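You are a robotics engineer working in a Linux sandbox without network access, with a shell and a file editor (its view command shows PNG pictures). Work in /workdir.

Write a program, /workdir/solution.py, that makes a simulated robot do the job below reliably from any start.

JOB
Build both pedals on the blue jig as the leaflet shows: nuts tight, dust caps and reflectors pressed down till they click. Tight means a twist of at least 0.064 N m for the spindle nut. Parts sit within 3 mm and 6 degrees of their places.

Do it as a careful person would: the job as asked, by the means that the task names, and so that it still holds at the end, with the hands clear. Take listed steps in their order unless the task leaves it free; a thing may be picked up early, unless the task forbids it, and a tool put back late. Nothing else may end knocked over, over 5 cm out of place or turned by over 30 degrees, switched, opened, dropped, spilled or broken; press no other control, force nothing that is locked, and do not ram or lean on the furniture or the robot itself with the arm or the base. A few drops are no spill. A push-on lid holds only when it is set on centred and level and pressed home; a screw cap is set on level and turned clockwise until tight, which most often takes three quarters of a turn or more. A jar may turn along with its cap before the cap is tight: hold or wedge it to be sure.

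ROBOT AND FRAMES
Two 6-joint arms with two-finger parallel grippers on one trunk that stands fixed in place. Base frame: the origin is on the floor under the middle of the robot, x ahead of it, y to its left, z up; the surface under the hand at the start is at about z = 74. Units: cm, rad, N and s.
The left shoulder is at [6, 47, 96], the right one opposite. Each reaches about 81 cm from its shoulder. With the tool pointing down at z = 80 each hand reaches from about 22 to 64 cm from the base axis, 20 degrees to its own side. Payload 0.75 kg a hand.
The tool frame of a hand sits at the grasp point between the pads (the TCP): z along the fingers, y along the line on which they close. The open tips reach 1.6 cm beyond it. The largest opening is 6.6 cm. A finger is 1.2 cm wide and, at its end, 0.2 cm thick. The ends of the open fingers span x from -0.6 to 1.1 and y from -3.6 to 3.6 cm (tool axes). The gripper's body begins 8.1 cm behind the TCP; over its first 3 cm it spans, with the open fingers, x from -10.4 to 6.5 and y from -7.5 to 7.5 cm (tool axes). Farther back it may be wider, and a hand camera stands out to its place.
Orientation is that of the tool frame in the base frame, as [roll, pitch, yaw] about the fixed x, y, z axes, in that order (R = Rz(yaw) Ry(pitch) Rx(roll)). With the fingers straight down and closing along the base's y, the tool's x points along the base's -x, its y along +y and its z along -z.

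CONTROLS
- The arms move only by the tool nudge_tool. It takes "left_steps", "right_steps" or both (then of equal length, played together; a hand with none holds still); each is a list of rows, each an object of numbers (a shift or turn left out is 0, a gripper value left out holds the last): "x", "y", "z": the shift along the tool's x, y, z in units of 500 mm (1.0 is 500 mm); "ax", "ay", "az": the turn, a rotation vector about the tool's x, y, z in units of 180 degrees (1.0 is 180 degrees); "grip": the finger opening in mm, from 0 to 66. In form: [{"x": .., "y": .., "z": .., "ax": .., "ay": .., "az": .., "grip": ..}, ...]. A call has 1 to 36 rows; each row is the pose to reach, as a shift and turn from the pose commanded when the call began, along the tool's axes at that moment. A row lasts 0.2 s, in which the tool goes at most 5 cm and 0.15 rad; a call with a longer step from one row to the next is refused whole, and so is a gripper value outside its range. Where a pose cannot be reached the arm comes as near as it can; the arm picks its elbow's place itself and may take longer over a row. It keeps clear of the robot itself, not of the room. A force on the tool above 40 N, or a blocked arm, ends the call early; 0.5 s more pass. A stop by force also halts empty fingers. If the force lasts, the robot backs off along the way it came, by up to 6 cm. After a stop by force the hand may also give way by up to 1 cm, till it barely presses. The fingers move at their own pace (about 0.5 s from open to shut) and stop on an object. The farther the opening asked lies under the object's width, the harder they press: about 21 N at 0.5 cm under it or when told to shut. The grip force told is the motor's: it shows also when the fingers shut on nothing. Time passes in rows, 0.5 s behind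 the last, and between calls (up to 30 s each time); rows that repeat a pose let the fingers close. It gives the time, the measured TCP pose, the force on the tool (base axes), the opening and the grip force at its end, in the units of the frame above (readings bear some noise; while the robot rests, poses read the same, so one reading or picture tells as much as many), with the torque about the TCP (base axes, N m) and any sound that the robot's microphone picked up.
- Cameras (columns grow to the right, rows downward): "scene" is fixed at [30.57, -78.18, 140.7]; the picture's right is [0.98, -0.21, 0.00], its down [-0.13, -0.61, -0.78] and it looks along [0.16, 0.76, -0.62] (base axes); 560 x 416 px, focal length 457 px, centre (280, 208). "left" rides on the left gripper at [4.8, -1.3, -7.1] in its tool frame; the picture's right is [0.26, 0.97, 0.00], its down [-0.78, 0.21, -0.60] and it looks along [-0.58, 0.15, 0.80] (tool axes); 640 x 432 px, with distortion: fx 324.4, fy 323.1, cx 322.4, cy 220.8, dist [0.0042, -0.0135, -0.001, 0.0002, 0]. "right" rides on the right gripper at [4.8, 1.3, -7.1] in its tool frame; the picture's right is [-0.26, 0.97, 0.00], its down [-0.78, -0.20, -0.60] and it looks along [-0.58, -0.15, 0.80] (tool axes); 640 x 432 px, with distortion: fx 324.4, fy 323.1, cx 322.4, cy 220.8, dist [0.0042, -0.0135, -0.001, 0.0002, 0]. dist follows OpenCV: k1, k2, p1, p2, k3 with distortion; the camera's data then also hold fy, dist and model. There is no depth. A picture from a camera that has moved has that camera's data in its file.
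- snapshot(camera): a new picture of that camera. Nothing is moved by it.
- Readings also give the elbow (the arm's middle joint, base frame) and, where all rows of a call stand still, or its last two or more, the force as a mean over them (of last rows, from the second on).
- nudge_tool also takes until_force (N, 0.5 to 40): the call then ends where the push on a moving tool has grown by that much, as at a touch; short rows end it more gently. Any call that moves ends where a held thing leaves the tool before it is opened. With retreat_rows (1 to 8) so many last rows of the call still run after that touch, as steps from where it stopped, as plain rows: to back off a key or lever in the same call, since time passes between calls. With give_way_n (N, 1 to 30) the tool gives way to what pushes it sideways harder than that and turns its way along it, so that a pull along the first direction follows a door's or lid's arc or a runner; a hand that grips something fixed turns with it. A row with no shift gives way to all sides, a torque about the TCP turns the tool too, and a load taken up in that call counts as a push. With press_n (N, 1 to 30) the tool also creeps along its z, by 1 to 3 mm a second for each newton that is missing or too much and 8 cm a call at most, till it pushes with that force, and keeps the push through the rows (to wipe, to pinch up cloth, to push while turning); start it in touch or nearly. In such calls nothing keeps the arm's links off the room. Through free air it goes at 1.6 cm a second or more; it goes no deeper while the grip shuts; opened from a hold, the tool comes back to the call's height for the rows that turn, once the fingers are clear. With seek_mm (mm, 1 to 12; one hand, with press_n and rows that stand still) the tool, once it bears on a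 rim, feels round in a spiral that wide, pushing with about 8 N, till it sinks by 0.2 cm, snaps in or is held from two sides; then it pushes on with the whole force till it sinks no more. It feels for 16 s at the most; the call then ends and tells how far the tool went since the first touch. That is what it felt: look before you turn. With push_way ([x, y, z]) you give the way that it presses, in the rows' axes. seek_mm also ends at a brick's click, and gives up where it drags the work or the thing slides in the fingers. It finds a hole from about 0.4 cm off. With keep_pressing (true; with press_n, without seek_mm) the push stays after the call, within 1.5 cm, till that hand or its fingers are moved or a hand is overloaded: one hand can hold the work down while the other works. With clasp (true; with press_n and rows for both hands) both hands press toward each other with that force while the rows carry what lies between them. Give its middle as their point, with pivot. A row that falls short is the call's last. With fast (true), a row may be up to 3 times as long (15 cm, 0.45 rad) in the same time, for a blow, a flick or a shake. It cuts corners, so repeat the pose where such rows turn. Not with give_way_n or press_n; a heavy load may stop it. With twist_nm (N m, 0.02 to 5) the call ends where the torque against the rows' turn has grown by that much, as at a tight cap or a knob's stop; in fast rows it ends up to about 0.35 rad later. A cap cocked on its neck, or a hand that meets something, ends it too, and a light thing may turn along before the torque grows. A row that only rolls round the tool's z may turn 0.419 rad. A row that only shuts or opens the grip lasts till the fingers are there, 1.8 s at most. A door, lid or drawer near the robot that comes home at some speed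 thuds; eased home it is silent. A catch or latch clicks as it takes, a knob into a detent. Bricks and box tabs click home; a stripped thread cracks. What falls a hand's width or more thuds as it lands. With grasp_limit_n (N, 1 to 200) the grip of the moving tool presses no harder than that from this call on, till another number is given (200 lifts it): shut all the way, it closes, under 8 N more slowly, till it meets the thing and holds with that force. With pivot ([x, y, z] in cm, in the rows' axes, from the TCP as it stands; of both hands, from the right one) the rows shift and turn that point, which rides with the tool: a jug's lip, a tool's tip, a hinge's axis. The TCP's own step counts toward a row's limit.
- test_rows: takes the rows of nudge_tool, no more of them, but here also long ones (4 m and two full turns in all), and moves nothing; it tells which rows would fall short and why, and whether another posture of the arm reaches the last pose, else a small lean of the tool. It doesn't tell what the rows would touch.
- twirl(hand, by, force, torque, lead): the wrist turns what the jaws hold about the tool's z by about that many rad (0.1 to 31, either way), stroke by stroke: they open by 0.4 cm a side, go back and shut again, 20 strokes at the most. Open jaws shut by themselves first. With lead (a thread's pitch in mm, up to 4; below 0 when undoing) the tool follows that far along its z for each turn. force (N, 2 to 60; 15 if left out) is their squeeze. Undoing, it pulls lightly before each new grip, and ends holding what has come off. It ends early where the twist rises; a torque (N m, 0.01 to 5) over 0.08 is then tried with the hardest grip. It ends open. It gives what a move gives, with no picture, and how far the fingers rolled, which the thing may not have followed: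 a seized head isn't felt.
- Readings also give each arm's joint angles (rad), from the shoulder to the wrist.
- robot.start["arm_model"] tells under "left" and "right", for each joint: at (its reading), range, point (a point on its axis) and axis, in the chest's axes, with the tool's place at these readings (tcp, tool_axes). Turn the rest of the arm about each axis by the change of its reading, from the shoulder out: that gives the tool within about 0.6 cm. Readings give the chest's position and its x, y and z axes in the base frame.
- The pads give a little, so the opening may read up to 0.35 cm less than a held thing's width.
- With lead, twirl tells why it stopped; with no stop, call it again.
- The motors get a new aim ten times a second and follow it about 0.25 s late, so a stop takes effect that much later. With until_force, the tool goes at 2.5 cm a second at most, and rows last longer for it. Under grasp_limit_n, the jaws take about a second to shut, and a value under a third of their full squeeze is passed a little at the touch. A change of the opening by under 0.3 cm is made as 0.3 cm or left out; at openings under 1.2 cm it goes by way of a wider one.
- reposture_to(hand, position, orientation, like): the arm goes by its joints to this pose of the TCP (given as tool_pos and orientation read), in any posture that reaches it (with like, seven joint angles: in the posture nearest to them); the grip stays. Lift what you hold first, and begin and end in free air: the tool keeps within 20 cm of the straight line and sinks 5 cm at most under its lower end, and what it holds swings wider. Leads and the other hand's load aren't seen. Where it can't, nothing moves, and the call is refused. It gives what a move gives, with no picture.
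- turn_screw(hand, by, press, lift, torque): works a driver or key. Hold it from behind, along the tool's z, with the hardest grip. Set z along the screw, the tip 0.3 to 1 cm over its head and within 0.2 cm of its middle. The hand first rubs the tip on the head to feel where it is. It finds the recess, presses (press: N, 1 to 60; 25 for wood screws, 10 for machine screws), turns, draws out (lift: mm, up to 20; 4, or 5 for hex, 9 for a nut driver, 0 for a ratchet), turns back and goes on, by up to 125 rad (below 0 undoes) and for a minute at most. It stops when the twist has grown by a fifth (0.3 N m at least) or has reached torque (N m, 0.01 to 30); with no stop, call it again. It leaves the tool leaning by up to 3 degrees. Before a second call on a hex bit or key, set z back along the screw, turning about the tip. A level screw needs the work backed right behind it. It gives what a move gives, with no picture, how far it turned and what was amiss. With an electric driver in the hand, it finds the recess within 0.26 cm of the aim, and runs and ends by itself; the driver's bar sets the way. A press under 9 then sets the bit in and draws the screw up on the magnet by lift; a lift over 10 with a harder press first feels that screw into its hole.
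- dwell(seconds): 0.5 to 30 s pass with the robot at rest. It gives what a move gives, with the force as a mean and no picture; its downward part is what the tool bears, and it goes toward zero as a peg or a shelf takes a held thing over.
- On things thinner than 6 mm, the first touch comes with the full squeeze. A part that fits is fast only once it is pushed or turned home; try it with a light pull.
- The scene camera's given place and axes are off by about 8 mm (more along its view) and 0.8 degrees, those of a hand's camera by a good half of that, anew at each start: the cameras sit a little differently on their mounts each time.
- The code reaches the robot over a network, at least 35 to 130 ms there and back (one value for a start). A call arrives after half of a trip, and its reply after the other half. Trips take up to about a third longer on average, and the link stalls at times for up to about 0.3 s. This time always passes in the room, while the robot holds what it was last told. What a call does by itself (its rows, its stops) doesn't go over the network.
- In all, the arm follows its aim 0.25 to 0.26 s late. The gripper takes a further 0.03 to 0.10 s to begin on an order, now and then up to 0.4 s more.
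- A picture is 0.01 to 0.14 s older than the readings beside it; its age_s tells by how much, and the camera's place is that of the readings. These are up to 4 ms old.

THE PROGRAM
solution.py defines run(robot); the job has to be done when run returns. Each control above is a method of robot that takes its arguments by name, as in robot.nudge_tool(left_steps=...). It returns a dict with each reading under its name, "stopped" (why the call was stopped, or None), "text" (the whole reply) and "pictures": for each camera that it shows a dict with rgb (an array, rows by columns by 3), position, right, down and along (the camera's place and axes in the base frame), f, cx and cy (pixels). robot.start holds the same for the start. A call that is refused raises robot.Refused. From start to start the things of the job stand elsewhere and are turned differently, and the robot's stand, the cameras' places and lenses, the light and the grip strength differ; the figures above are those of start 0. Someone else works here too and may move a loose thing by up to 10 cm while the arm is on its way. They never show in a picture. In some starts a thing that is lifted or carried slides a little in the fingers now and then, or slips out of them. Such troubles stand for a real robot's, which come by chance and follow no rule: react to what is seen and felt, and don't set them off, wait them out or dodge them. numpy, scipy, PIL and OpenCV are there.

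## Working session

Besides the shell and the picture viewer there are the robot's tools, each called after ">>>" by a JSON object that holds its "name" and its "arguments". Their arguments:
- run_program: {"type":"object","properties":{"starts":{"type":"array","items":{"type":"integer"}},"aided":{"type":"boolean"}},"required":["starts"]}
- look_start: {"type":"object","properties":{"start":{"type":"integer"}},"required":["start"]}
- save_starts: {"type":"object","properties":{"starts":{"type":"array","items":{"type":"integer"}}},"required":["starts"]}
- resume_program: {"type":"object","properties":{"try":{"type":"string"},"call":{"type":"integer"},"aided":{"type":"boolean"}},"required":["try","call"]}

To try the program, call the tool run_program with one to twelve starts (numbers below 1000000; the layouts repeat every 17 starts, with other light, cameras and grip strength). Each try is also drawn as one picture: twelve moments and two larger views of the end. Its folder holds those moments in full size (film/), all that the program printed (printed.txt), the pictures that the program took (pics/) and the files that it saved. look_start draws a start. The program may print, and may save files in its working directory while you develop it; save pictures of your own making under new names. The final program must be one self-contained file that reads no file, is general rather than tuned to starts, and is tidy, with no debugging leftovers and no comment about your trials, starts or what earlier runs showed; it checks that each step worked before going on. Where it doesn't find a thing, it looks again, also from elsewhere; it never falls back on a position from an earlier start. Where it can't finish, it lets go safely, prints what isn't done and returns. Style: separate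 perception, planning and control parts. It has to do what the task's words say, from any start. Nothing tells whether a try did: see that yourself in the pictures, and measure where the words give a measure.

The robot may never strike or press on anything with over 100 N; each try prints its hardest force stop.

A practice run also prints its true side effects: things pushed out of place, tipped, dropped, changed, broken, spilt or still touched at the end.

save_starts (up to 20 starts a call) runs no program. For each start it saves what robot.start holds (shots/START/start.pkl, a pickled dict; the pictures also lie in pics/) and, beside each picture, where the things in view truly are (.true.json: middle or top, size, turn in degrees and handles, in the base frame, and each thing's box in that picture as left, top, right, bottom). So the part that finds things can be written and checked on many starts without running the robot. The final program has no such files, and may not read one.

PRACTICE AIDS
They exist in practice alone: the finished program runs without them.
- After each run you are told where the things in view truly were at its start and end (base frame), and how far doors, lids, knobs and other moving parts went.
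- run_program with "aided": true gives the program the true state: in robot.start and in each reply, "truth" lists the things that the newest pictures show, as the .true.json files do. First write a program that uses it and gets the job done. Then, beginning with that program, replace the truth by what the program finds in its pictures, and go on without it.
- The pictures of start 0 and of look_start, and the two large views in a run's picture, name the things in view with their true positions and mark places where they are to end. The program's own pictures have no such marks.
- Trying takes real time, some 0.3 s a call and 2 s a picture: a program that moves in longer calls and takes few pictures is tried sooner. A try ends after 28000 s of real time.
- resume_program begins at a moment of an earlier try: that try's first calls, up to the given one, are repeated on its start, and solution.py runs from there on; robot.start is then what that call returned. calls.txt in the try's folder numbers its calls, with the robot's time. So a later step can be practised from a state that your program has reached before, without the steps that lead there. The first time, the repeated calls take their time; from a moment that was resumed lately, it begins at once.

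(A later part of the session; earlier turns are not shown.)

```bash
cd /workdir; cat src/pa_job.py; cat mk.sh dev/stop_on.py dev/res.sh tmp/max.py
```

```text
# ======================================================================================
# The job
# ======================================================================================

class Job:
    """Takes the leaflet's steps in their order, each on both pedals."""

    STEPS = ('spindle', 'seal', 'inner bearing', 'body', 'outer bearing', 'washer', 'nut', 'cap', 'reflector')
    LOOKOUTS = ((42, 45), (41, 24), (40, 4), (61, 4), (62, 25), (62, 46))
    IN_LINE = math.pi / 2

    def __init__(self, robot):
        self.robot, self.scene = robot, Scene(robot)
        self.planner = Planner(self.scene)
        self.workers = {hand: Worker(robot, self.scene, self.planner, hand) for hand in self.scene.hands}
        for hand, worker in self.workers.items():
            worker.partner = self.workers[self.scene.other(hand)]
        self.places, self.crooked, self.sights = [], [], 0

    def use(self, hand):
        """The worker of a hand, with the other hand out of its way."""
        self.workers[hand].partner.park()
        return self.workers[hand]

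    def attempt(self, action, *arguments):
        """Tries an action until it works, a few times at most; tells whether it did."""
        for _ in range(6):
            try:
                action(*arguments)
                return True
            except (Mishap, self.robot.Refused) as mishap:
                print(f'Mishap: {mishap}.')
        return False

    # ----- finding things

    def view_of(self, point, distance, sight=-EZ, hands=None, spun=None):
        hand, tool = self.planner.vantage(point, distance, sight, hands)
        worker = self.use(hand)
        worker.travel(tool, None if worker.load else 6.6)
        return worker.look(spun=spun) if self.scene.fixed else self.scene.view(hand)

    def next_sight(self):
        """A line of sight: straight down at first, and then slanting in ever new directions."""
        self.sights += 1
        return -EZ + 0.55 * (self.sights > 1) * rz(2.2 * self.sights) @ EX

    def views_around(self, point, distance, hands=None):
        views = []
        for _ in range(3):
            with contextlib.suppress(Mishap):
                views.append(self.view_of(point, distance, self.next_sight(), hands))
        return views

    def survey(self):
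        """Views of the whole table."""
        sight, views = self.next_sight(), []
        for hand, (x, y) in itertools.product(self.scene.hands, self.LOOKOUTS):
            with contextlib.suppress(Mishap):
                views.append(self.view_of(np.array([x, y * hand.side, TABLE]), 32, sight, [hand]))
        return views

    def explore(self):
        """Finds everything, and gives each pedal the parts on its own side."""
        scene = self.scene
        scene.fixed = []
        views = self.survey()
        with scene.recalling():
            if not scene.lay_out(views):
                raise Mishap('the jig and the trays were not found')
            for part in scene.parts:
                if part.state == 'lost':
                    scene.spot(part, views)
        for part in scene.parts:
            if part.state == 'lost':
                with contextlib.suppress(Mishap):
                    self.find(part)
        for kind in self.STEPS:
            parts = sorted((part for part in scene.parts if part.name == kind), key=lambda part: -part.position[1])
            wanted = itertools.product(scene.pedals.values(), (1, -1) if kind == 'reflector' else (0,))
            self.places += [Place(pedal, kind, part, end) for (pedal, end), part in zip(wanted, parts)]

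    def find(self, part):
        """Looks for a lost part around where it was last, and then all over the table."""
        last = np.array([*part.centre[:2], TABLE + 2])
        if not (on_table(last) and self.follow_up(part, self.views_around(last, 30), last, 30)
                or self.follow_up(part, self.survey(), last, np.inf)):
            part.reset(None, pose(last), spread(0, 0))
            raise Mishap(f'the {part.name} was not found')

    def follow_up(self, part, views, last, within):
        """Looks closely at whatever may be a part in some views, and at its holder; tells whether it was found."""
        with self.scene.recalling():
            leads = Hunt(self.scene, part, views).leads(last, within) if views else []
        if part.tray and np.linalg.norm(((home := part.tray.pose @ part.home)[:3, 3] - last)[:2]) < min(within, 2.5):
            leads.append(home)
        for lead in leads:
            part.reset(None, lead, spread(0, 0))
            part.state = 'free'
            close = self.views_around(part.centre, 14 + 1.5 * part.shape.radius)
            with self.scene.recalling():
                if self.scene.spot(part, close, part.centre, part.shape.radius + 3):
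                    return True
        return False

    def sits(self, place):
        """Looks from two sides whether a part that was lost over its place has got into it.
        A spindle has to show in both views, and is still free if it stands on its shoulder."""
        part, last, seat, spindle = place.part, place.part.pose, place.pose(place.fit.seat), place.kind == 'spindle'
        if np.linalg.norm((part.centre - seat[:3, 3])[:2]) > 3:
            return False
        views = []
        for across in (-0.7, 0.7):
            sight = np.array([1.8 if place.fit.lean > 0 else 0.4, across, -1]) - 1.8 * place.outward
            with contextlib.suppress(Mishap):
                views.append(self.view_of(apply(seat, part.shape.middle), 11 + part.shape.radius, sight, spun=place.pedal.body))
        place.take(place.yaw_of(last))
        if place.wrench:
            part.local = place.local(np.clip((inverse(place.base.pose) @ last)[2, 3], NUT_HOME, place.fit.seat), place.yaw_of(last))
        part.loosen(spread([0, 0, 0.6 * spindle], 0))
        with self.scene.recalling():
            shows = sum(self.scene.confirms(view.recall(self.scene.things), part) for view in views)
        if shows <= spindle:
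            part.reset(None, last, spread(0, 0))
            part.lose()
        elif spindle and part.local[2, 3] > place.fit.deep:
            part.attach(None)
            part.state = 'free'
        return part.state != 'lost'

    # ----- the steps

    def build(self, place):
        """Brings a part to its place and does what makes it stay there."""
        part, pedal = place.part, place.pedal
        for _ in range(8):
            if part.state != 'built':
                self.bring(place)
        if part.state != 'built':
            raise Mishap(f'the {part.name} does not get to its place')
        if place.kind == 'body':
            pedal.body = part
            self.turn(pedal, self.IN_LINE, math.pi, 10 * DEG)
        elif place.kind == 'nut':
            self.tighten(place)
        elif place.kind in SNAPS and not place.clicked:
            self.press(place)
        place.done = True

    def leg(self, place, detour=None):
        """The next leg of a part's way. If there is none, a held part is set down,
        and a loose one is sought anew, since it may have been seen wrongly."""
        leg = self.planner.plan(place, detour)
        if leg.hand is None:
            if place.part.parent is None:
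                place.part.lose()
            self.empty_hands()
            raise Mishap(f'no grasp takes the {place.kind} to its place')
        return leg

    def bring(self, place, detour=None):
        """Takes a part one leg nearer to its place."""
        part = place.part
        from_holder = part.state == 'free' and part.parent is not None
        if part.state != 'held':
            for lost in self.scene.parts:
                if lost.state == 'lost' and lost is not part and lost.position.any():
                    with contextlib.suppress(Mishap):
                        self.find(lost)
            if part.state == 'lost':
                if self.sits(place):
                    return
                self.find(part)
            if place.end:
                self.make_way([place.pedal], 2 * math.pi, lambda: self.planner.plan(place, False).cost, 2)
            else:
                self.make_way(self.scene.pedals.values(), math.pi, lambda: self.planner.plan(place).cost, 30)
            leg = self.leg(place, detour)
            self.use(leg.hand).inspect(part, leg.grasp)
            leg = self.leg(place, detour)
            self.use(leg.hand).pick(part, leg.grasp)
        leg = self.leg(place, detour)
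        if leg.final and place.kind == 'spindle' and not from_holder:
            self.use(leg.hand).find_flats(leg.target)
            leg = self.leg(place, detour)
        if leg.final:
            self.use(leg.hand).insert(place, leg.target)
        else:
            self.use(leg.hand).set_down(leg.target)

    def bring_forward(self, place):
        """Moves a loose part to a handier spot, if by its turn the pedals would bar the way to it."""
        earlier = [one for one in self.places[:self.places.index(place)] if not one.done]
        with self.scene.imagining([(one.part, one.base, one.local(one.fit.seat, self.IN_LINE)) for one in earlier]):
            later = self.planner.plan(place).cost
        if later > self.planner.REGRASP and later > self.planner.plan(place, True).cost + 2:
            self.bring(place, True)

    def make_way(self, pedals, span, weigh, bearable):
        """Turns the body of one of some pedals within a span, if that eases a step whose cost is more than bearable."""
        def cost():
            try:
                return weigh()
            except Mishap:
                return np.inf

        best = (cost(), None, 0)
        for by, pedal in itertools.product(sorted(np.arange(span / 2, -span / 2, -15 * DEG), key=abs)[1:], pedals):
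            if pedal.body and best[0] > bearable + abs(by):
                with self.scene.imagining([(pedal.body, pedal.sway, pedal.body.local @ pose(axes=rz(by)))]):
                    best = min(best, (cost() + 1.5 + abs(by), pedal, by), key=lambda option: option[0])
        _, pedal, by = best
        if pedal:
            self.turn(pedal, pedal.yaw + by, 2 * math.pi, 7 * DEG)

    def turn(self, pedal, yaw, period, tolerance):
        """Pushes a body round until it has a yaw; each push goes farther by what the last one that way fell short."""
        short = {1: 0.0, -1: 0.0}
        for _ in range(10):
            before = pedal.yaw
            by = wrap(yaw - before, period)
            if abs(by) < tolerance:
                return
            way = int(np.sign(by))
            by = by / math.ceil(abs(by) / (65 * DEG)) + way * short[way]
            hand, end, axes = self.planner.sweep(pedal.body, by)
            self.use(hand).sweep(pedal.body, by, end, axes)
            short[way] = np.clip(way * wrap(before + by - pedal.yaw), -4 * DEG, 10 * DEG)
        raise Mishap('the body does not turn as it should')

    def screw(self, place, strokes):
        """Screws a nut on and tells whether it is tight. The tool is always held the same way, so that the twists compare."""
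        place.wrench = place.wrench or (*self.planner.fingertips(
            place.part, apply(place.pedal.sway.pose, (NUT_HOME + 0.6) * EZ), 0.3, 2.3, (0, -STROKE / 2, -STROKE))[1:], [])
        hand, axes, idle = place.wrench
        try:
            return self.use(hand).screw(place.part, place.pedal, axes, idle, strokes)
        finally:
            self.workers[hand].back_off(4)

    def centre_washer(self, pedal, nut):
        """Sees that the washer has not been knocked aside while the nut was set on."""
        def washer_offset():
            view = self.view_of(pedal.body.centre, 20, spun=pedal.body)
            return view.washer_offset(apply(pedal.sway.pose, NUT_HOME * EZ), nut)

        if np.linalg.norm(offset := washer_offset()) > 0.16:
            along = math.atan2(offset[1], offset[0]) + math.pi / 2
            _, hand, axes = self.planner.fingertips(nut, apply(pedal.sway.pose, NUT_HOME * EZ), 0.02, 3.2,
                                                    costs=lambda azimuth: (wrap(azimuth - along, math.pi) / 0.2) ** 2)
            self.use(hand).centre_washer(pedal, axes)
            if np.linalg.norm(washer_offset()) > 0.16:
                raise Mishap('the washer is off centre')

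    def tighten(self, place):
        """Screws a nut on by a turn, centres the washer while that is still loose, and screws the nut tight."""
        if not place.wrench:
            self.screw(place, 6)
        self.attempt(self.centre_washer, place.pedal, place.part)
        if not self.screw(place, 70):
            raise Mishap('the nut does not get tight')
        with contextlib.suppress(Mishap):
            self.view_of(place.pedal.body.centre, 20, hands=[place.wrench[0]], spun=place.pedal.body)

    def press(self, place):
        """Presses a cap or a reflector home. One that stays silent may be home already, or not there at all."""
        part, pedal = place.part, place.pedal
        if place.end:
            self.make_way([pedal], 2 * math.pi, lambda: self.planner.pressing(place)[0], 4)
        _, hand, axes = self.planner.pressing(place)
        try:
            place.clicked = any(self.use(hand).press(part, pedal, axes) for _ in range(2))
        except Mishap:
            self.is_home(place)
            raise
        place.clicked = place.clicked or self.is_home(place)
        if not place.clicked:
            raise Mishap(f'the {part.name} does not click')
        place.take(place.yaw_of(part.pose))

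    def is_home(self, place):
        """Looks from the side whether a part is as deep as it goes; one that doesn't show there is lost."""
        part = place.part
        part.loosen(spread([0, 0, 0.25], 0))
        view = self.view_of(part.top - EZ, 13, 1.8 * EX - EZ - 1.3 * place.outward, spun=place.pedal.body)
        if not self.scene.confirms(view, part):
            part.lose()
        return part.state == 'built' and part.local[2, 3] < SNAPS[place.kind].home + 0.12

    def straighten(self, pedal):
        """Sees that a body is in line with the jig."""
        self.view_of(pedal.body.centre, 20, spun=pedal.body)
        self.turn(pedal, self.IN_LINE, math.pi, 2.5 * DEG)

    def work(self):
        for worker in self.workers.values():
            self.attempt(worker.park)
        if not self.places and not self.attempt(self.explore):
            return
        for place in self.places:
            if place.kind in ('body', 'cap') and place.part.state == 'free' and not self.places[0].done:
                self.attempt(self.bring_forward, place)
                self.attempt(self.empty_hands)
        for k, place in enumerate(self.places):
            if not place.done and all(one.done or one.end for one in self.places[:k] if one.pedal is place.pedal):
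                self.attempt(self.build, place)
                self.attempt(self.empty_hands)
        self.crooked = [pedal for pedal in self.scene.pedals.values() if pedal.body and not self.attempt(self.straighten, pedal)]

    def empty_hands(self):
        for worker in self.workers.values():
            if worker.load:
                self.use(worker.hand).set_down(self.planner.parking(worker.load))

    def finish(self):
        """Lets go, takes the hands clear and tells what is not done."""
        self.attempt(self.empty_hands)
        for worker in self.workers.values():
            self.attempt(worker.park)
        undone = [str(place) for place in self.places if not place.done] if self.places else ['the whole job']
        undone += ['bringing a body in line with the jig'] * len(self.crooked)
        print('Not done: ' + ', '.join(undone) + '.' if undone else 'Both pedals are built.')


def run(robot):
    job = Job(robot)
    try:
        job.work()
    finally:
        job.finish()
#!/bin/bash
cd /workdir; cat src/p*.py dev/rec.py "$@" > solution.py; python -c "import ast;ast.parse(open('solution.py').read())"
def prepare(job):
    seen = []
    inner = Mishap.__init__
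    def m(s, *a):
        inner(s, *a); seen.append(a)
    Mishap.__init__ = m
    def stop(*a):
        if len(seen) >= globals().get('MAX_MISHAPS', 8) or REC.clock > globals().get('MAX_CLOCK', 3300): raise Halt
    hook(Job, 'build', before=stop)
#!/bin/bash
# res.sh RUN CALL [files]: build a solution that resumes from a checkpoint
d=$(ls -d /workdir/runs/$1* | tail -1); [ -f $d/ck/$2.pkl ] || echo "NO CHECKPOINT"; echo "RESUME='$d/ck/$2.pkl'" > /workdir/tmp/resume.py; shift; shift; /workdir/mk.sh /workdir/tmp/resume.py "$@"
MAX_MISHAPS = 60
```

```bash
cd /workdir; ls runs | tail -n 15; cat dev/washers.py | head -60; cat dev/ms.sh; dev/ms.sh 050_start159 60 | head -n 90
```

```text
049_start151
049_start152
049_start153
050_start154
050_start155
050_start156
050_start157
050_start158
050_start159
050_start160
050_start161
050_start162
050_start163
050_start164
050_start165
import sys,glob,re,cv2,numpy as np
ims=[]
for run in [r for a in sys.argv[1:] for r in sorted(glob.glob(f'/workdir/runs/{a}_start*'))]:
    L=open(run+'/log.txt').read().split('\n')
    for i,l in enumerate(L):
        if 'stroke tight' in l:
            n=next((int(re.match(r'#(\d+)',x)[1]) for x in L[i:i+8] if ' look ' in x),None)
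            if n is None: continue
            im=cv2.imread(f'{run}/v/{n}.jpg'); f=im.astype(float)+8; b,g,r=f[...,0],f[...,1],f[...,2]
            m=((r/b>1.9)&(g/b>1.5)&(r>g)&(r/g<1.5)).astype(np.float32); m[:150]=0; m[290:]=0; m[:,:250]=0; m[:,390:]=0
            y,x=np.unravel_index(np.argmax(cv2.GaussianBlur(m,(0,0),14)),m.shape)
            c=cv2.resize(((im[y-32:y+32,x-32:x+32]/255.)**.75*255).astype(np.uint8),None,fx=3,fy=3,interpolation=cv2.INTER_CUBIC)
            if c.shape[:2]!=(192,192): continue
            cv2.putText(c,f'{run[-3:]} {n}',(3,13),0,.45,(0,0,255),1,16); ims.append(c)
cols=10; W=np.zeros((192*((len(ims)+cols-1)//cols),192*cols,3),np.uint8)
for j,im in enumerate(ims): W[j//cols*192:j//cols*192+192,j%cols*192:j%cols*192+192]=im
cv2.imwrite('/workdir/tmp/a.png',W)
#!/bin/sh
# ms.sh RUN_startK [n] : condensed story
grep -E "MISHAP|STOP|DROP|FIND|leads|flats|spot|plan|END|Traceback|PICK|INSERT|SET_DOWN|heard" runs/$1/log.txt | grep -v "^#27 spot\|neither hand" | sed 's/pt \[//; s/ skew//; s/ way//; s/array(//g; s/\[(.*//; s/  */ /g; s/spindle/sp/' | awk '/ plan /{p=$0; next} /PICK|INSERT|SET_DOWN/{print p " " $2; next} {print}' | cut -c1-150 | head -${2:-40}
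#30 plan 0.6 left final 0. 0. 4.2] 0 0 az -87 lean 35 at [49.8 20.1 80.2] -> az -80 lean 35 at [53.6 8. 80.5] PICK
#46 plan 0.4 left final 0. 0. 4.2] 0 0 az -87 lean 36 at [50.1 19.9 83.4] -> az -81 lean 34 at [53.6 7.9 80.7] INSERT
#111 plan 1.4 right final 0. 0. 4.2] 0 0 az 8 lean 42 at [ 51.7 -17.2 80.2] -> az -10 lean 42 at [53.5 -5.7 80.4] PICK
#126 plan 1.0 right final 0. 0. 4.2] 0 0 az 7 lean 43 at [ 51.7 -16.9 83.1] -> az -12 lean 41 at [53.5 -5.6 80.4] INSERT
#145 plan 0.5 left final 0. 0. 0.15] 0 0 az -157 lean 33 at [35. 22. 77.6] -> az -10 lean 33 at [53.2 8. 79.8] PICK
#157 plan 0.4 left final 0. 0. 0.15] 0 0 az -157 lean 32 at [35. 21.7 80.5] -> az -9 lean 33 at [53.3 8. 79.8] INSERT
#183 plan 0.5 right final 0. 0. 0.15] 0 0 az -62 lean 33 at [ 37.2 -21.5 77.7] -> az 20 lean 33 at [53.3 -5.8 79.9] PICK
#198 plan 0.4 right final 0. 0. 0.15] 0 0 az -60 lean 32 at [ 37.3 -21. 80.5] -> az 20 lean 33 at [53.3 -5.8 79.8] INSERT
#223 plan 0.5 left final 0. 0. 0.25] 0 0 az 65 lean 33 at [35.3 27.3 77.7] -> az -9 lean 33 at [53.2 7.9 80.1] PICK
#240 plan 0.4 left final 0. 0. 0.25] 0 0 az 64 lean 33 at [35.4 27.1 80.6] -> az -8 lean 32 at [53.2 7.9 80.2] INSERT
#263 plan 0.6 right final 0. 0. 0.25] 0 0 az -82 lean 34 at [ 39. -27.1 77.6] -> az 20 lean 33 at [53.3 -5.7 80.2] PICK
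#277 plan 0.4 right final 0. 0. 0.25] 0 0 az -83 lean 33 at [ 39.3 -26.7 80.3] -> az 19 lean 33 at [53.4 -5.7 80.1] INSERT
#301 spot True body free [68.8 21.5 78.3] tilt 0 yaw 95 
#301 plan 4.6 left final 0. 0. 8.] 20 0 az -65 lean 47 at [68.8 21.6 82.6] -> az -70 lean 47 at [53.5 7.9 86.8] PICK
#313 plan 3.2 left final 0. 0. 8.] 20 0 az -65 lean 47 at [68.7 21.5 84.9] -> az -90 lean 48 at [53.6 8. 86.7] INSERT
#340 spot True body free [ 56.5 -23.1 79.8] tilt 0 yaw 32 
#340 plan 1.6 right final 0. 0. 8.] 0 0 az 33 lean 33 at [ 56.5 -23.2 84.1] -> az 60 lean 33 at [53.6 -5.7 87. ] PICK
#358 plan 1.1 right final 0. 0. 8.] 0 0 az 34 lean 33 at [ 56.4 -23. 86.9] -> az 60 lean 33 at [53.6 -5.8 87.1] INSERT
#389 plan 0.4 left final 0. 0. 0.25] 0 0 az 104 lean -33 at [36.3 32.6 77.5] -> az -70 lean -33 at [53.3 8.6 88.6] PICK
#406 plan 0.3 left final 0. 0. 0.25] 0 0 az 103 lean -33 at [36.6 32.4 80.5] -> az -19 lean -32 at [52.7 8.2 88.7] INSERT
#425 plan 0.5 right final 0. 0. 0.25] 0 0 az -82 lean -33 at [ 40.9 -32.1 77.5] -> az 60 lean -33 at [53.2 -6.4 88.7] PICK
#442 plan 0.4 right final 0. 0. 0.25] 0 0 az -81 lean -32 at [ 41. -31.7 80.3] -> az 59 lean -33 at [53.2 -6.3 88.6] INSERT
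#466 plan 0.4 left final 0. 0. 0.1] 0 0 az -127 lean -33 at [37.3 39.7 77.4] -> az -70 lean -33 at [53.3 8.6 88.6] PICK
#481 plan 0.3 left final 0. 0. 0.1] 0 0 az -126 lean -34 at [37.4 39.7 80. ] -> az -19 lean -32 at [52.8 8.2 88.6] INSERT
#498 plan 0.5 right final 0. 0. 0.1] 0 0 az 118 lean -33 at [ 43.1 -39.1 77.3] -> az 60 lean -33 at [53.2 -6.3 88.7] PICK
#516 plan 0.4 right final 0. 0. 0.1] 0 0 az 117 lean -34 at [ 42.9 -38.8 80. ] -> az 59 lean -34 at [53.2 -6.3 88.7] INSERT
#541 plan 0.5 left final 0. 0. 0.3] 0 0 az 53 lean -33 at [41.4 20.3 77.5] -> az -70 lean -33 at [53.3 8.6 88.7] PICK
#553 plan 0.4 left final 0. 0. 0.3] 0 0 az 52 lean -34 at [41.4 20.4 80.1] -> az -9 lean -33 at [52.8 8. 88.5] INSERT
#694 MISHAP the washer is off centre
#739 MISHAP the washer is off centre
#787 MISHAP the washer is off centre
#840 MISHAP the washer is off centre
#892 MISHAP the washer is off centre
#938 MISHAP the washer is off centre
#1095 plan 0.5 right final 0. 0. 0.3] 0 0 az -42 lean -34 at [ 43.6 -19.2 77.5] -> az 60 lean -33 at [53.2 -6.4 88.8] PICK
#1112 plan 0.5 right final 0. 0. 0.3] 0 0 az -43 lean -34 at [ 43.7 -19.1 80.1] -> az 19 lean -34 at [52.9 -5.9 88.6] INSERT
#1369 spot True cap free [43.5 9.5 75. ] tilt 0 yaw 49 
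#1369 plan 0.5 left final 0. 0. 1.1] 0 0 az 19 lean -33 at [42.9 9.3 75.8] -> az -69 lean -33 at [53.3 8.5 88.3] PICK
#1385 plan 0.3 left final 0. 0. 1.1] 0 0 az 18 lean -34 at [42.9 9.3 78.6] -> az -10 lean -33 at [52.8 8. 88.3] INSERT
#1418 heard snap
#1423 spot True cap free [ 51.1 -10.3 75.3] tilt 155 yaw 144 
#1423 plan 33.4 right REST 0. 0. 1.1] 0 0 az 15 lean 42 at [ 50.6 -10.6 76.2] -> az 80 lean -43 at [33.8 -0.9 75.7] PICK
#1439 plan 21.9 right REST 0. 0. 1.1] 0 0 az 19 lean 43 at [ 50.7 -10.2 79.2] -> az 88 lean -42 at [33.8 -1. 75.5] SET_DOWN
#1449 spot True cap free [34.2 -0.1 75.3] tilt 89 yaw 80 
#1452 spot True cap free [34.2 -0. 75.3] tilt 90 yaw 90 
#1452 plan 2.5 left final 0. 0. 1.1] 0 0 az -101 lean 43 at [34.3 0.6 75.9] -> az -30 lean -47 at [53.1 -5.4 88.1] PICK
#1465 plan 2.2 left final 0. 0. 1.1] 0 0 az -100 lean 42 at [34.3 0.4 78.6] -> az -30 lean -48 at [53. -5.3 88. ] INSERT
#1494 heard snap
#1498 plan 6.2 left final 0. 0. 3.2] 0 0 az -8 lean 24 at [43.8 38.4 79.8] -> az -33 lean 24 at [55.7 11.6 88.6] PICK
#1514 plan 1.0 left final 0. 0. 3.2] 0 0 az -10 lean 23 at [43.5 38.4 82.2] -> az -34 lean 23 at [55.6 11.6 88.4] INSERT
#1547 heard snap
#1550 plan 2.0 left final 0. 0. 3.2] 0 0 az 177 lean 30 at [43.5 32.6 79.7] -> az -34 lean 30 at [50.9 4.5 88.6] PICK
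#1564 plan 0.4 left final 0. 0. 3.2] 0 0 az 172 lean 31 at [43.4 32.5 82.5] -> az -34 lean 31 at [51. 4.4 88.6] INSERT
#1629 MISHAP the reflector does not go in
#1629 plan 2.0 left final 0. 0. 3.2] 0 0 az -22 lean 39 at [51.6 4.1 91.4] -> az -22 lean 39 at [51.6 4.1 88. ] INSERT
#1698 MISHAP the reflector does not go in
#1698 plan 2.4 left final 0. 0. 3.2] 0 0 az -13 lean 38 at [52.2 3.8 91.5] -> az -13 lean 39 at [52.3 3.9 87.9] INSERT
#1762 MISHAP the reflector does not go in
#1762 plan 2.7 left final 0. 0. 3.2] 0 0 az -8 lean 39 at [52.4 3.6 91.3] -> az -8 lean 39 at [52.7 3.8 87.9] INSERT
#1831 MISHAP the reflector does not go in
```

```bash
cd /workdir; sed -n '/^#55[0-9] /,/^#760 /p' runs/050_start159/log.txt | cut -c1-170 | awk 'NR>60' | head -n 120; python dev/washers.py 050
```

```text
#591  sunk to 12.65 F [-0.2 -0.9  6.5]
#592   track nut 0.79/68 (array([ 0.1 , -0.  ,  1.28]), array([155.28,  41.16,  57.31]))
#592   track body 0.81/120 body built [53.7  8.  82.2] tilt 1 yaw 85
#592   look left jig 0.84/236
#592  feel [ 0.29 -0.06] h 12.60 up -0.01 F [-0.2 -0.9  6.5]
#596   track nut 0.84/81 (array([ 0.1 , -0.  ,  1.28]), array([155.7 ,  41.19,  57.02]))
#596   track body 0.83/109 body built [53.6  8.  82.5] tilt 1 yaw 85
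#596   look left jig 0.84/284
#596  feel [0.04 0.42] h 12.73 up 0.28 F [ 4.7 -5.  -3.4]
#598  sunk to 12.66 F [-1.3  0.3  5. ]
#599   track nut 0.84/72 (array([ 0.1 , -0.  ,  1.27]), array([155.49,  41.15,  57.41]))
#599   track body 0.85/120 body built [53.7  8.  82.2] tilt 1 yaw 85
#599   look left jig 0.85/277
#599  feel [ 0.27 -0.02] h 12.61 up -0.01 F [-1.3  0.3  5. ]
#603   track nut 0.82/72 (array([ 0.1 , -0.  ,  1.27]), array([155.33,  41.13,  57.56]))
#603   track body 0.83/107 body built [53.6  8.1 82.6] tilt 2 yaw 85
#603   look left jig 0.84/269
#603  feel [0.2  0.15] h 12.66 up 0.42 F [ 1.1 -0.6 -5.3]
#605   grip 2.3 gap 2.33 N 0.0 Fz 0.3 tz 0.05
#607   track body 0.72/305 body built [53.5  7.9 82.2] tilt 0 yaw 85
#607   look left jig 0.81/703
#607 confirms True nut ['nut 0.79/69'] presence 0.95
#607 SCREW left
#609   track body 0.85/544 body built [53.5  7.9 82.2] tilt 0 yaw 85
#609   look left jig 0.84/497
#611   track body 0.81/657 body built [53.5  7.9 82.2] tilt 0 yaw 85
#611   look left jig 0.83/412
#612   settled [ 0.14 -0.58  0.61] F [-4.4  3.5  0.1]
#613   grip 0 gap 1.24 N 17.8 Fz 0.2 tz 0.0
#613   twist 0.000 gap 1.24 Fz 0.2 z 90.24
#614   twist 0.000 gap 1.24 Fz 1.1 z 89.69
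#614  stroke free from 48 n 1
#615   grip 2.3 gap 2.34 N 0.1 Fz 0.9 tz 0.01
#616   settled [-0.1   0.68 -0.21] F [-3.9  4.5 -0.4]
#617   grip 0 gap 1.24 N 18.4 Fz -1.0 tz -0.01
#617   twist 0.000 gap 1.24 Fz -1.0 z 90.14
#618   twist 0.000 gap 1.24 Fz 0.5 z 89.59
#618  stroke free from 48 n 2
#619   grip 2.3 gap 2.34 N 0.0 Fz 1.1 tz -0.03
#621   settled [-0.24  0.67  0.33] F [-3.2  4.1  0. ]
#622   grip 0 gap 1.24 N 17.7 Fz 0.3 tz 0.05
#622   twist 0.000 gap 1.24 Fz 0.3 z 90.12
#623   twist 0.000 gap 1.24 Fz 0.4 z 89.63
#623  stroke free from 48 n 3
#624   grip 2.3 gap 2.34 N 0.0 Fz -0.2 tz 0.03
#625   settled [-0.11 -0.98  0.74] F [-4.2  5.1  0.1]
#626   grip 0 gap 1.24 N 17.6 Fz 1.4 tz -0.06
#626   twist 0.000 gap 1.24 Fz 1.4 z 90.13
#627   twist 0.000 gap 1.24 Fz 0.9 z 89.64
#627  stroke free from 48 n 4
#628   grip 2.3 gap 2.34 N 0.1 Fz 0.7 tz -0.01
#629   track body 0.63/501 body built [53.5  7.9 82.2] tilt 0 yaw 81
#629   look left jig 0.78/426 tray 0.93/58
#630   settled [-0.48 -0.53  0.84] F [-4.6  5.  -0.7]
#631   grip 0 gap 1.24 N 16.8 Fz 0.9 tz -0.01
#631   twist 0.000 gap 1.24 Fz 0.9 z 90.11
#632   twist 0.000 gap 1.24 Fz 1.5 z 89.61
#632  stroke free from 48 n 5
#633   grip 2.3 gap 2.34 N 0.1 Fz -0.4 tz 0.0
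#634   settled [ 0.13 -0.04  0.61] F [-3.7  4.9  0.3]
#635   grip 0 gap 1.24 N 17.9 Fz 0.0 tz 0.04
#635   twist 0.020 gap 1.24 Fz 0.0 z 90.10
#636   twist -0.010 gap 1.24 Fz 0.3 z 89.59
#636  stroke free from 48 n 6
#637   grip 2.3 gap 2.34 N 0.1 Fz -0.3 tz 0.01
#640   track body 0.83/257 body built [53.5  7.9 82.2] tilt 0 yaw 81
#640   look left jig 0.88/300 tray 0.97/91 tray 0.83/15
#640 washer [0.26 0.34]
#640 CENTRE_WASHER left
#642   track body 0.83/566 body built [53.5  7.9 82.2] tilt 0 yaw 81
#642   look left jig 0.83/457 tray 0.65/13
#644   track body 0.74/692 body built [53.5  7.9 82.2] tilt 0 yaw 81
#644   look left jig 0.78/437 tray 0.73/18
#649   settled [-0.53  0.84 -0.32] F [-5.   3.9 -0.5]
#650   grip 0 gap 1.25 N 17.4 Fz 2.4 tz 0.0
#651   grip 3.2 gap 3.25 N 0.0 Fz 1.3 tz 0.04
#655   settled [0.37 1.26 0.74] F [-1.2 -0.2 -2.5]
#656   grip 0 gap 1.24 N 18.3 Fz 0.2 tz 0.01
#657   grip 3.2 gap 3.24 N 0.1 Fz -1.0 tz 0.01
#661   settled [-0.7   0.38 -0.53] F [ 3.7 -3.  -0.7]
#662   grip 0 gap 1.24 N 17.9 Fz 0.0 tz -0.01
#663   grip 3.2 gap 3.23 N 0.1 Fz 0.0 tz -0.03
#667   settled [ 0.01  0.06 -0.62] F [ 1.5 -0.1  1.5]
#668   grip 0 gap 2.03 N 18.7 Fz 2.4 tz 0.02
#669   grip 3.2 gap 3.23 N 0.1 Fz 1.7 tz -0.02
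#673   settled [0.37 0.88 0.04] F [ 0.6 -0.9 -2. ]
#674   grip 0 gap 1.94 N 18.4 Fz 0.0 tz 0.06
#675   grip 3.2 gap 3.24 N 0.1 Fz -1.6 tz -0.01
#677   settled [1.34 0.34 0.17] F [ 2.1 -1.5  0.9]
#678   grip 0 gap 1.94 N 18.3 Fz 0.5 tz 0.03
#679   grip 3.2 gap 3.24 N 0.1 Fz 0.2 tz -0.04
#683   settled [ 0.69 -0.41  1.21] F [ 0.8 -1.   0.8]
#684   grip 0 gap 1.24 N 17.4 Fz 1.4 tz -0.04
#685   grip 3.2 gap 3.24 N 0.0 Fz 0.4 tz -0.03
#689   settled [-0.26 -0.7   0.42] F [-1.1  0.7  0.3]
#690   grip 0 gap 1.24 N 21.3 Fz 4.7 tz 0.02
#691   grip 3.2 gap 3.23 N 0.1 Fz 1.8 tz -0.03
#694   track body 0.84/254 body built [53.5  7.9 82.2] tilt 0 yaw 81
#694   look left jig 0.81/309 tray 0.97/91 tray 0.76/14
#694 washer [0.18 0.3 ]
#694 MISHAP the washer is off centre
#694 PRINT Mishap: the washer is off centre.
#696   track body 0.86/259 body built [53.5  7.9 82.2] tilt 0 yaw 81
#696   look left jig 0.83/310 tray 0.97/91 tray 0.76/14
#696 washer [0.18 0.3 ]
#696 CENTRE_WASHER left
#698   track body 0.84/592 body built [53.5  8.  82.2] tilt 0 yaw 81
#698   look left jig 0.81/525 tray 0.72/15
#700   track body 0.78/688 body built [53.6  8.  82.2] tilt 0 yaw 81
#700   look left jig 0.79/498 tray 0.70/16
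#702   settled [ 0.01 -0.54  0.18] F [-4.   3.4  0.2]
#703   grip 0 gap 1.24 N 17.9 Fz 2.8 tz 0.02
#704   grip 3.2 gap 3.24 N 0.1 Fz 1.5 tz -0.02
#705   settled [1.15 0.16 0.31] F [-1.8  1.7  1. ]
#706   grip 0 gap 1.58 N 16.4 Fz 3.2 tz 0.03
#707   grip 3.2 gap 3.19 N 0.0 Fz 2.1 tz 0.04
#711   settled [-2.26  0.67 -1.28] F [ 0.6 -1.6 -1.7]
#712   grip 0 gap 1.93 N 19.0 Fz -0.9 tz 0.03
#713   grip 3.2 gap 3.23 N 0.0 Fz -2.0 tz 0.01
#714   settled [-1.09 -0.19 -0.35] F [ 2.4 -0.7 -2.1]
```

View /workdir/tmp/a.png

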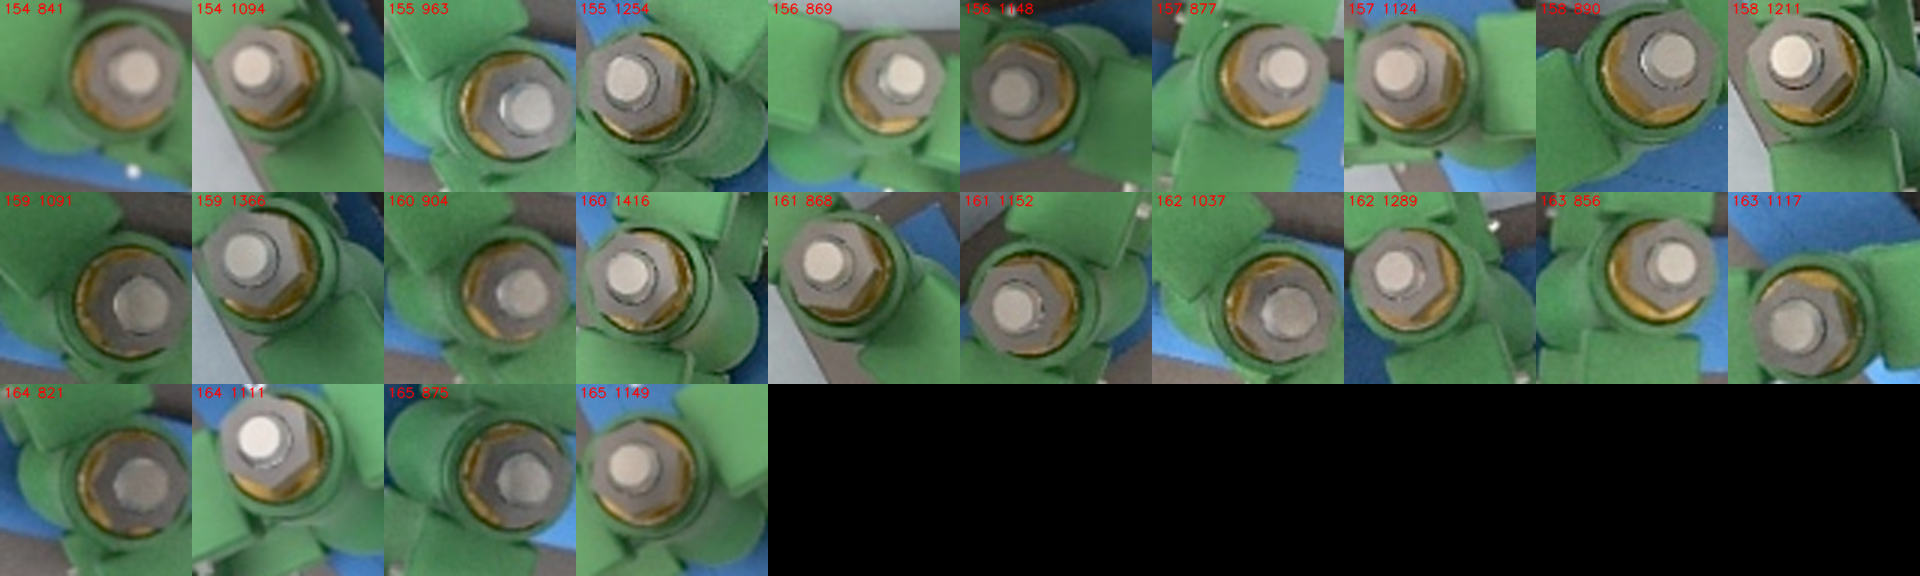

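```bash
cd /workdir; grep -h "washer \[" runs/050_start*/log.txt | tr '\n' ' '; echo; python dev/vs.py 050_start159 4 5 640:280,180,90,90 694:280,180,90,90 739:280,180,90,90 938:280,180,90,90
```

```text
#543 confirms True washer ['washe 0.80/39'] presence 0.93 #580 confirms True washer ['washe 0.73/38'] presence 0.86 #656 washer [-0.02  0.06] #920 washer [0.02 0.02] #572 confirms True washer ['washe 0.68/21'] presence 0.84 #625 confirms True washer ['washe 0.50/10'] presence 0.89 #707 washer [-0.14  0.1 ] #763 washer [0.02 0.06] #1044 washer [ 0.02 -0.02] #502 confirms True washer ['washe 0.65/24'] presence 0.91 #543 confirms True washer ['washe 0.84/51'] presence 0.90 #626 washer [-0.06  0.02] #947 washer [ 0.02 -0.02] #503 confirms True washer ['washe 0.77/33'] presence 0.87 #536 confirms True washer ['washe 0.74/32'] presence 0.88 #619 washer [-0.34  0.06] #665 washer [-0.22  0.06] #667 washer [-0.22  0.02] #712 washer [0.02 0.02] #948 washer [ 0.06 -0.06] #547 confirms True washer ['washe 0.74/28'] presence 0.93 #580 confirms True washer ['washe 0.79/37'] presence 0.92 #668 washer [-0.02  0.06] #970 washer [ 0.02 -0.02] #495 confirms True washer ['washe 0.73/42'] presence 0.84 #538 confirms True washer ['washe 0.60/15'] presence 0.89 #640 washer [0.26 0.34] #694 washer [0.18 0.3 ] #696 washer [0.18 0.3 ] #739 washer [0.22 0.3 ] #741 washer [0.22 0.3 ] #787 washer [0.18 0.26] #789 washer [0.18 0.26] #840 washer [0.18 0.26] #842 washer [0.18 0.26] #892 washer [0.18 0.26] #894 washer [0.18 0.26] #938 washer [0.18 0.26] #1178 washer [ 0.02 -0.02] #543 confirms True washer ['washe 0.74/28'] presence 0.78 #581 confirms True washer ['washe 0.79/38'] presence 0.92 #668 washer [-0.06  0.06] #999 washer [ 0.14 -0.34] #1051 washer [ 0.14 -0.3 ] #1053 washer [ 0.14 -0.3 ] #1108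 washer [ 0.06 -0.22] #1110 washer [ 0.06 -0.22] #1160 washer [ 0.02 -0.02] #540 confirms True washer ['washe 0.82/47'] presence 0.91 #581 confirms True washer ['washe 0.52/11'] presence 0.88 #669 washer [ 0.02 -0.06] #947 washer [ 0.02 -0.02] #703 confirms True washer ['washe 0.80/39'] presence 0.90 #738 confirms True washer ['washe 0.78/35'] presence 0.88 #812 washer [0.02 0.26] #856 washer [ 0.06 -0.02] #1108 washer [ 0.06 -0.02] #533 confirms True washer ['washe 0.75/30'] presence 0.94 #564 confirms True washer ['washe 0.60/15'] presence 0.87 #651 washer [-0.02  0.06] #930 washer [0.06 0.02] #523 confirms True washer ['washe 0.85/56'] presence 0.81 #552 confirms True washer ['washe 0.80/40'] presence 0.83 #627 washer [0.02 0.06] #893 washer [-0.02  0.1 ] #489 confirms True washer ['washe 0.77/34'] presence 0.89 #535 confirms True washer ['washe 0.81/47'] presence 0.85 #612 washer [-0.3   0.02] #662 washer [0.02 0.06] #951 washer [ 0.06 -0.02] 
```

View /workdir/tmp/a.png

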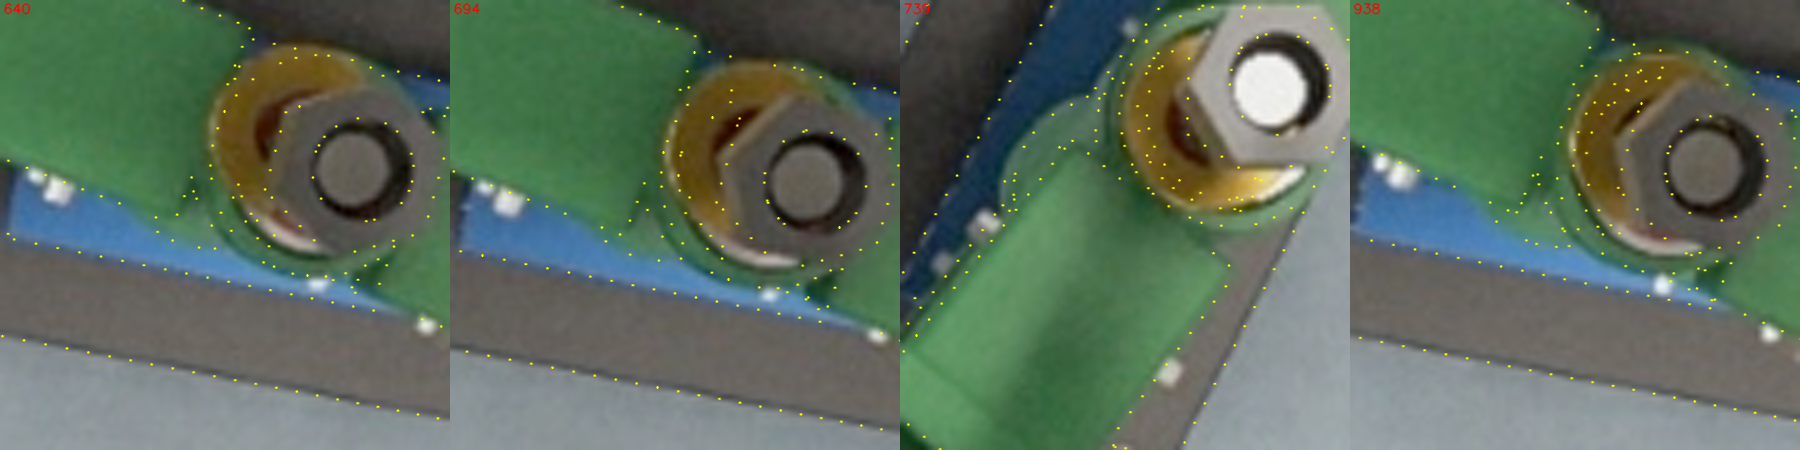

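```bash
cd /workdir; cat dev/base.py; cat dev/fd.py; cat dev/washseq2.py; cat tmp/t2.py
```

```text
import sys, os, pickle, glob, time
os.makedirs('/workdir/tmp/base', exist_ok=True); os.chdir('/workdir/tmp/base')
exec(compile(''.join(open(f).read() for f in sorted(glob.glob('/workdir/src/p*.py'))) + open('/workdir/dev/rec.py').read(), 'all.py', 'exec'))
from builtins import print
class _R:
    class Refused(Exception): pass
    start = None
REC = Recorder(_R())
def at(run, start, call):
    ks = sorted(int(os.path.basename(f)[:-4]) for f in glob.glob(f'/workdir/runs/{run}_start{start}/ck/*.pkl'))
    return restore(f'/workdir/runs/{run}_start{start}/ck/{max(k for k in ks if k <= call)}.pkl', REC)
"""offline cases for the finder: case(run, ck, first, last) -> job, views"""
import sys, os, glob, pickle, copy, cv2, re, time
os.makedirs('/workdir/tmp/re', exist_ok=True); os.chdir('/workdir/tmp/re')
exec(compile(''.join(open(f).read() for f in sorted(glob.glob('/workdir/src/p*.py')) + ['/workdir/dev/rec.py']), 'solution.py', 'exec'))
print = builtins.print
def load_calls(run):
    calls = {}; f = open(run + '/calls.pkl', 'rb')
    while True:
        try: c = pickle.load(f); calls[c[0]] = c
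        except Exception: return calls
def case(name, ck, first, last):
    run = '/workdir/runs/' + name; calls = load_calls(run)
    pngs = sorted((p for p in glob.glob(run + '/pics/*.png') if not os.path.basename(p).startswith('000')), key=lambda p: int(os.path.basename(p).split('_')[0]))
    shots = dict(zip([n for n, c in calls.items() if c[1] == 'snapshot'], pngs))
    job = restore(f'{run}/ck/{ck}.pkl', None); scene, views = job.scene, []
    for n in range(first, last + 1):
        if n in shots:
            side, picture = next(iter(calls[n][3]['pictures'].items())); picture = dict(picture, rgb=cv2.imread(shots[n])[..., ::-1].copy())
            hand = next(h for h in scene.hands if h.name == side)
            hand.read(calls[max(k for k in calls if k < n and side + '_tool_pos' in calls[k][3])][3])
            views.append(HandView(picture, hand, scene.things)); views[-1].number = n; views[-1].free; scene.anchor(views[-1])
    return job, views
def overlay(view, things, rgb=None):
    im = (view.rgb if rgb is None else rgb).copy(); zero = view.belief.zero()
    view.recall([t for t in view.things if t.name != 'finger' and t not in things] + things)
    for o in view.outlines(things, zero, 4.0):
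        for p in view._motion(o, zero)[0]: cv2.circle(im, tuple((p * 16).clip(-9e4, 9e4).astype(int).tolist()), 14, (255, 0, 255), -1, cv2.LINE_AA, 4)
    return im
def sheet(ims, cols, scale, path='/workdir/tmp/a.png'):
    ims = [cv2.resize(i, None, fx=scale, fy=scale, interpolation=cv2.INTER_AREA) for i in ims]
    h, w = max(i.shape[0] for i in ims), max(i.shape[1] for i in ims); W = np.zeros((h * -(-len(ims) // cols), w * cols, 3), np.uint8)
    for j, im in enumerate(ims): W[j // cols * h:j // cols * h + im.shape[0], j % cols * w:j % cols * w + im.shape[1]] = im
    cv2.imwrite(path, W[..., ::-1])
def label(im, text):
    im = np.ascontiguousarray(im); cv2.putText(im, text, (4, 24), 0, 0.8, (255, 0, 0), 2, 16); return im
_restore = restore
def restore(path, robot):
    job = _restore(path, robot); sc = job.scene; sc.jig.shape = jig_shape()
    for side, kit in sc.kits.items():
        for part, at in itertools.zip_longest(kit, TRAY_PLACES.values()):
            if not hasattr(part, 'failures'): part.failures = []
            if not hasattr(part, 'tray'):
                part.tray, part.home = (sc.trays[side], pose(np.multiply(at, [1, side, 1]), rz({'nut': 30, 'reflector': 90}.get(part.name, 0) * DEG))) if at else (None, None)
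    return job
import sys,glob,re,cv2,numpy as np
rows=[]
for a in sys.argv[1:]:
    run,end=a.split(':'); run='/workdir/runs/'+run; end=int(end)
    L=open(run+'/log.txt').read().split('\n'); num=lambda l:int(re.match(r'#(\d+)',l)[1])
    en=max(num(l) for l in L if 'TIGHTEN' in l and num(l)<end); st=max(num(l) for l in L if 'INSERT' in l and num(l)<en)
    print(run[-3:],' | '.join(re.sub(' +',' ',l[1:]).split(' F ')[0]+' Fz'+l.split()[-1].strip(']') for l in L if l.startswith('#') and st<=num(l)<=en and ' feel' in l))
    ns=sorted(int(f.split('/')[-1][:-4]) for f in glob.glob(run+'/v/*.jpg')); ns=[n for n in ns if st<n<=en]
    ims=[]
    for n in ns[-9:]:
        im=cv2.imread(f'{run}/v/{n}.jpg'); f=im.astype(float)+8; b,g,r=f[...,0],f[...,1],f[...,2]
        m=((r/b>1.9)&(g/b>1.5)&(r>g)&(r/g<1.5)).astype(np.float32); m[:100]=0; m[230:]=0; m[:,:260]=0; m[:,380:]=0
        y,x=np.unravel_index(np.argmax(cv2.GaussianBlur(m,(0,0),16)),m.shape); y=max(y,50); x=max(x,52)
        c=cv2.resize(((im[y-42:y+42,x-52:x+52]/255.)**.7*255).astype(np.uint8),None,fx=2,fy=2,interpolation=cv2.INTER_CUBIC)
        cv2.putText(c,f'{run[-3:]} {n}',(3,13),0,.45,(0,0,255),1,16); ims.append(c)
    rows.append(np.hstack(ims+[np.zeros((168,208,3),np.uint8)]*(9-len(ims))))
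cv2.imwrite('/workdir/tmp/a.png',np.vstack(rows))
exec(open('/workdir/dev/fd.py').read())
ims = []
for name, ck, n, at_, az in (('050_start162', 1596, 1624, (34.2, .1), 80), ('050_start162', 1596, 1642, (34.9, 2.2), 80), ('050_start165', 1433, 1476, (38, -9), 100), ('050_start165', 1433, 1479, (38, -8.5), 100), ('050_start160', 1594, 1607, (46.5, 50.7), None), ('050_start163', 1466, 1476, (43, -52), None), ('050_start163', 1476, 1478, (43, -52), None), ('050_start162', 1568, 1579, (53, 45), None), ('050_start162', 1579, 1581, (53.3, 43.7), 90)):
    job, views = case(name, ck, n, n); sc = job.scene
    part = [p.part for p in job.places if not p.done][0]
    part.state = 'free'; part.holder = None
    part.reset(None, resting(part.shape, rz(az * DEG) @ LYING if az else UPRIGHT, np.array([*at_, TABLE])), spread(0, 0))
    ok = sc.spot(part, views, part.centre, 18); print(name, n, ok, where(part), 'axis', part.axis, 'normal', part.pose[:3, 0])
    v = views[0]; im = overlay(v, [part]); p = v.pixels(part.centre[None])[0].astype(int); x, y = np.clip(p - 110, 0, [420, 212]); ims.append(im[y:y + 220, x:x + 220])
sheet(ims, 5, 1.2)
```

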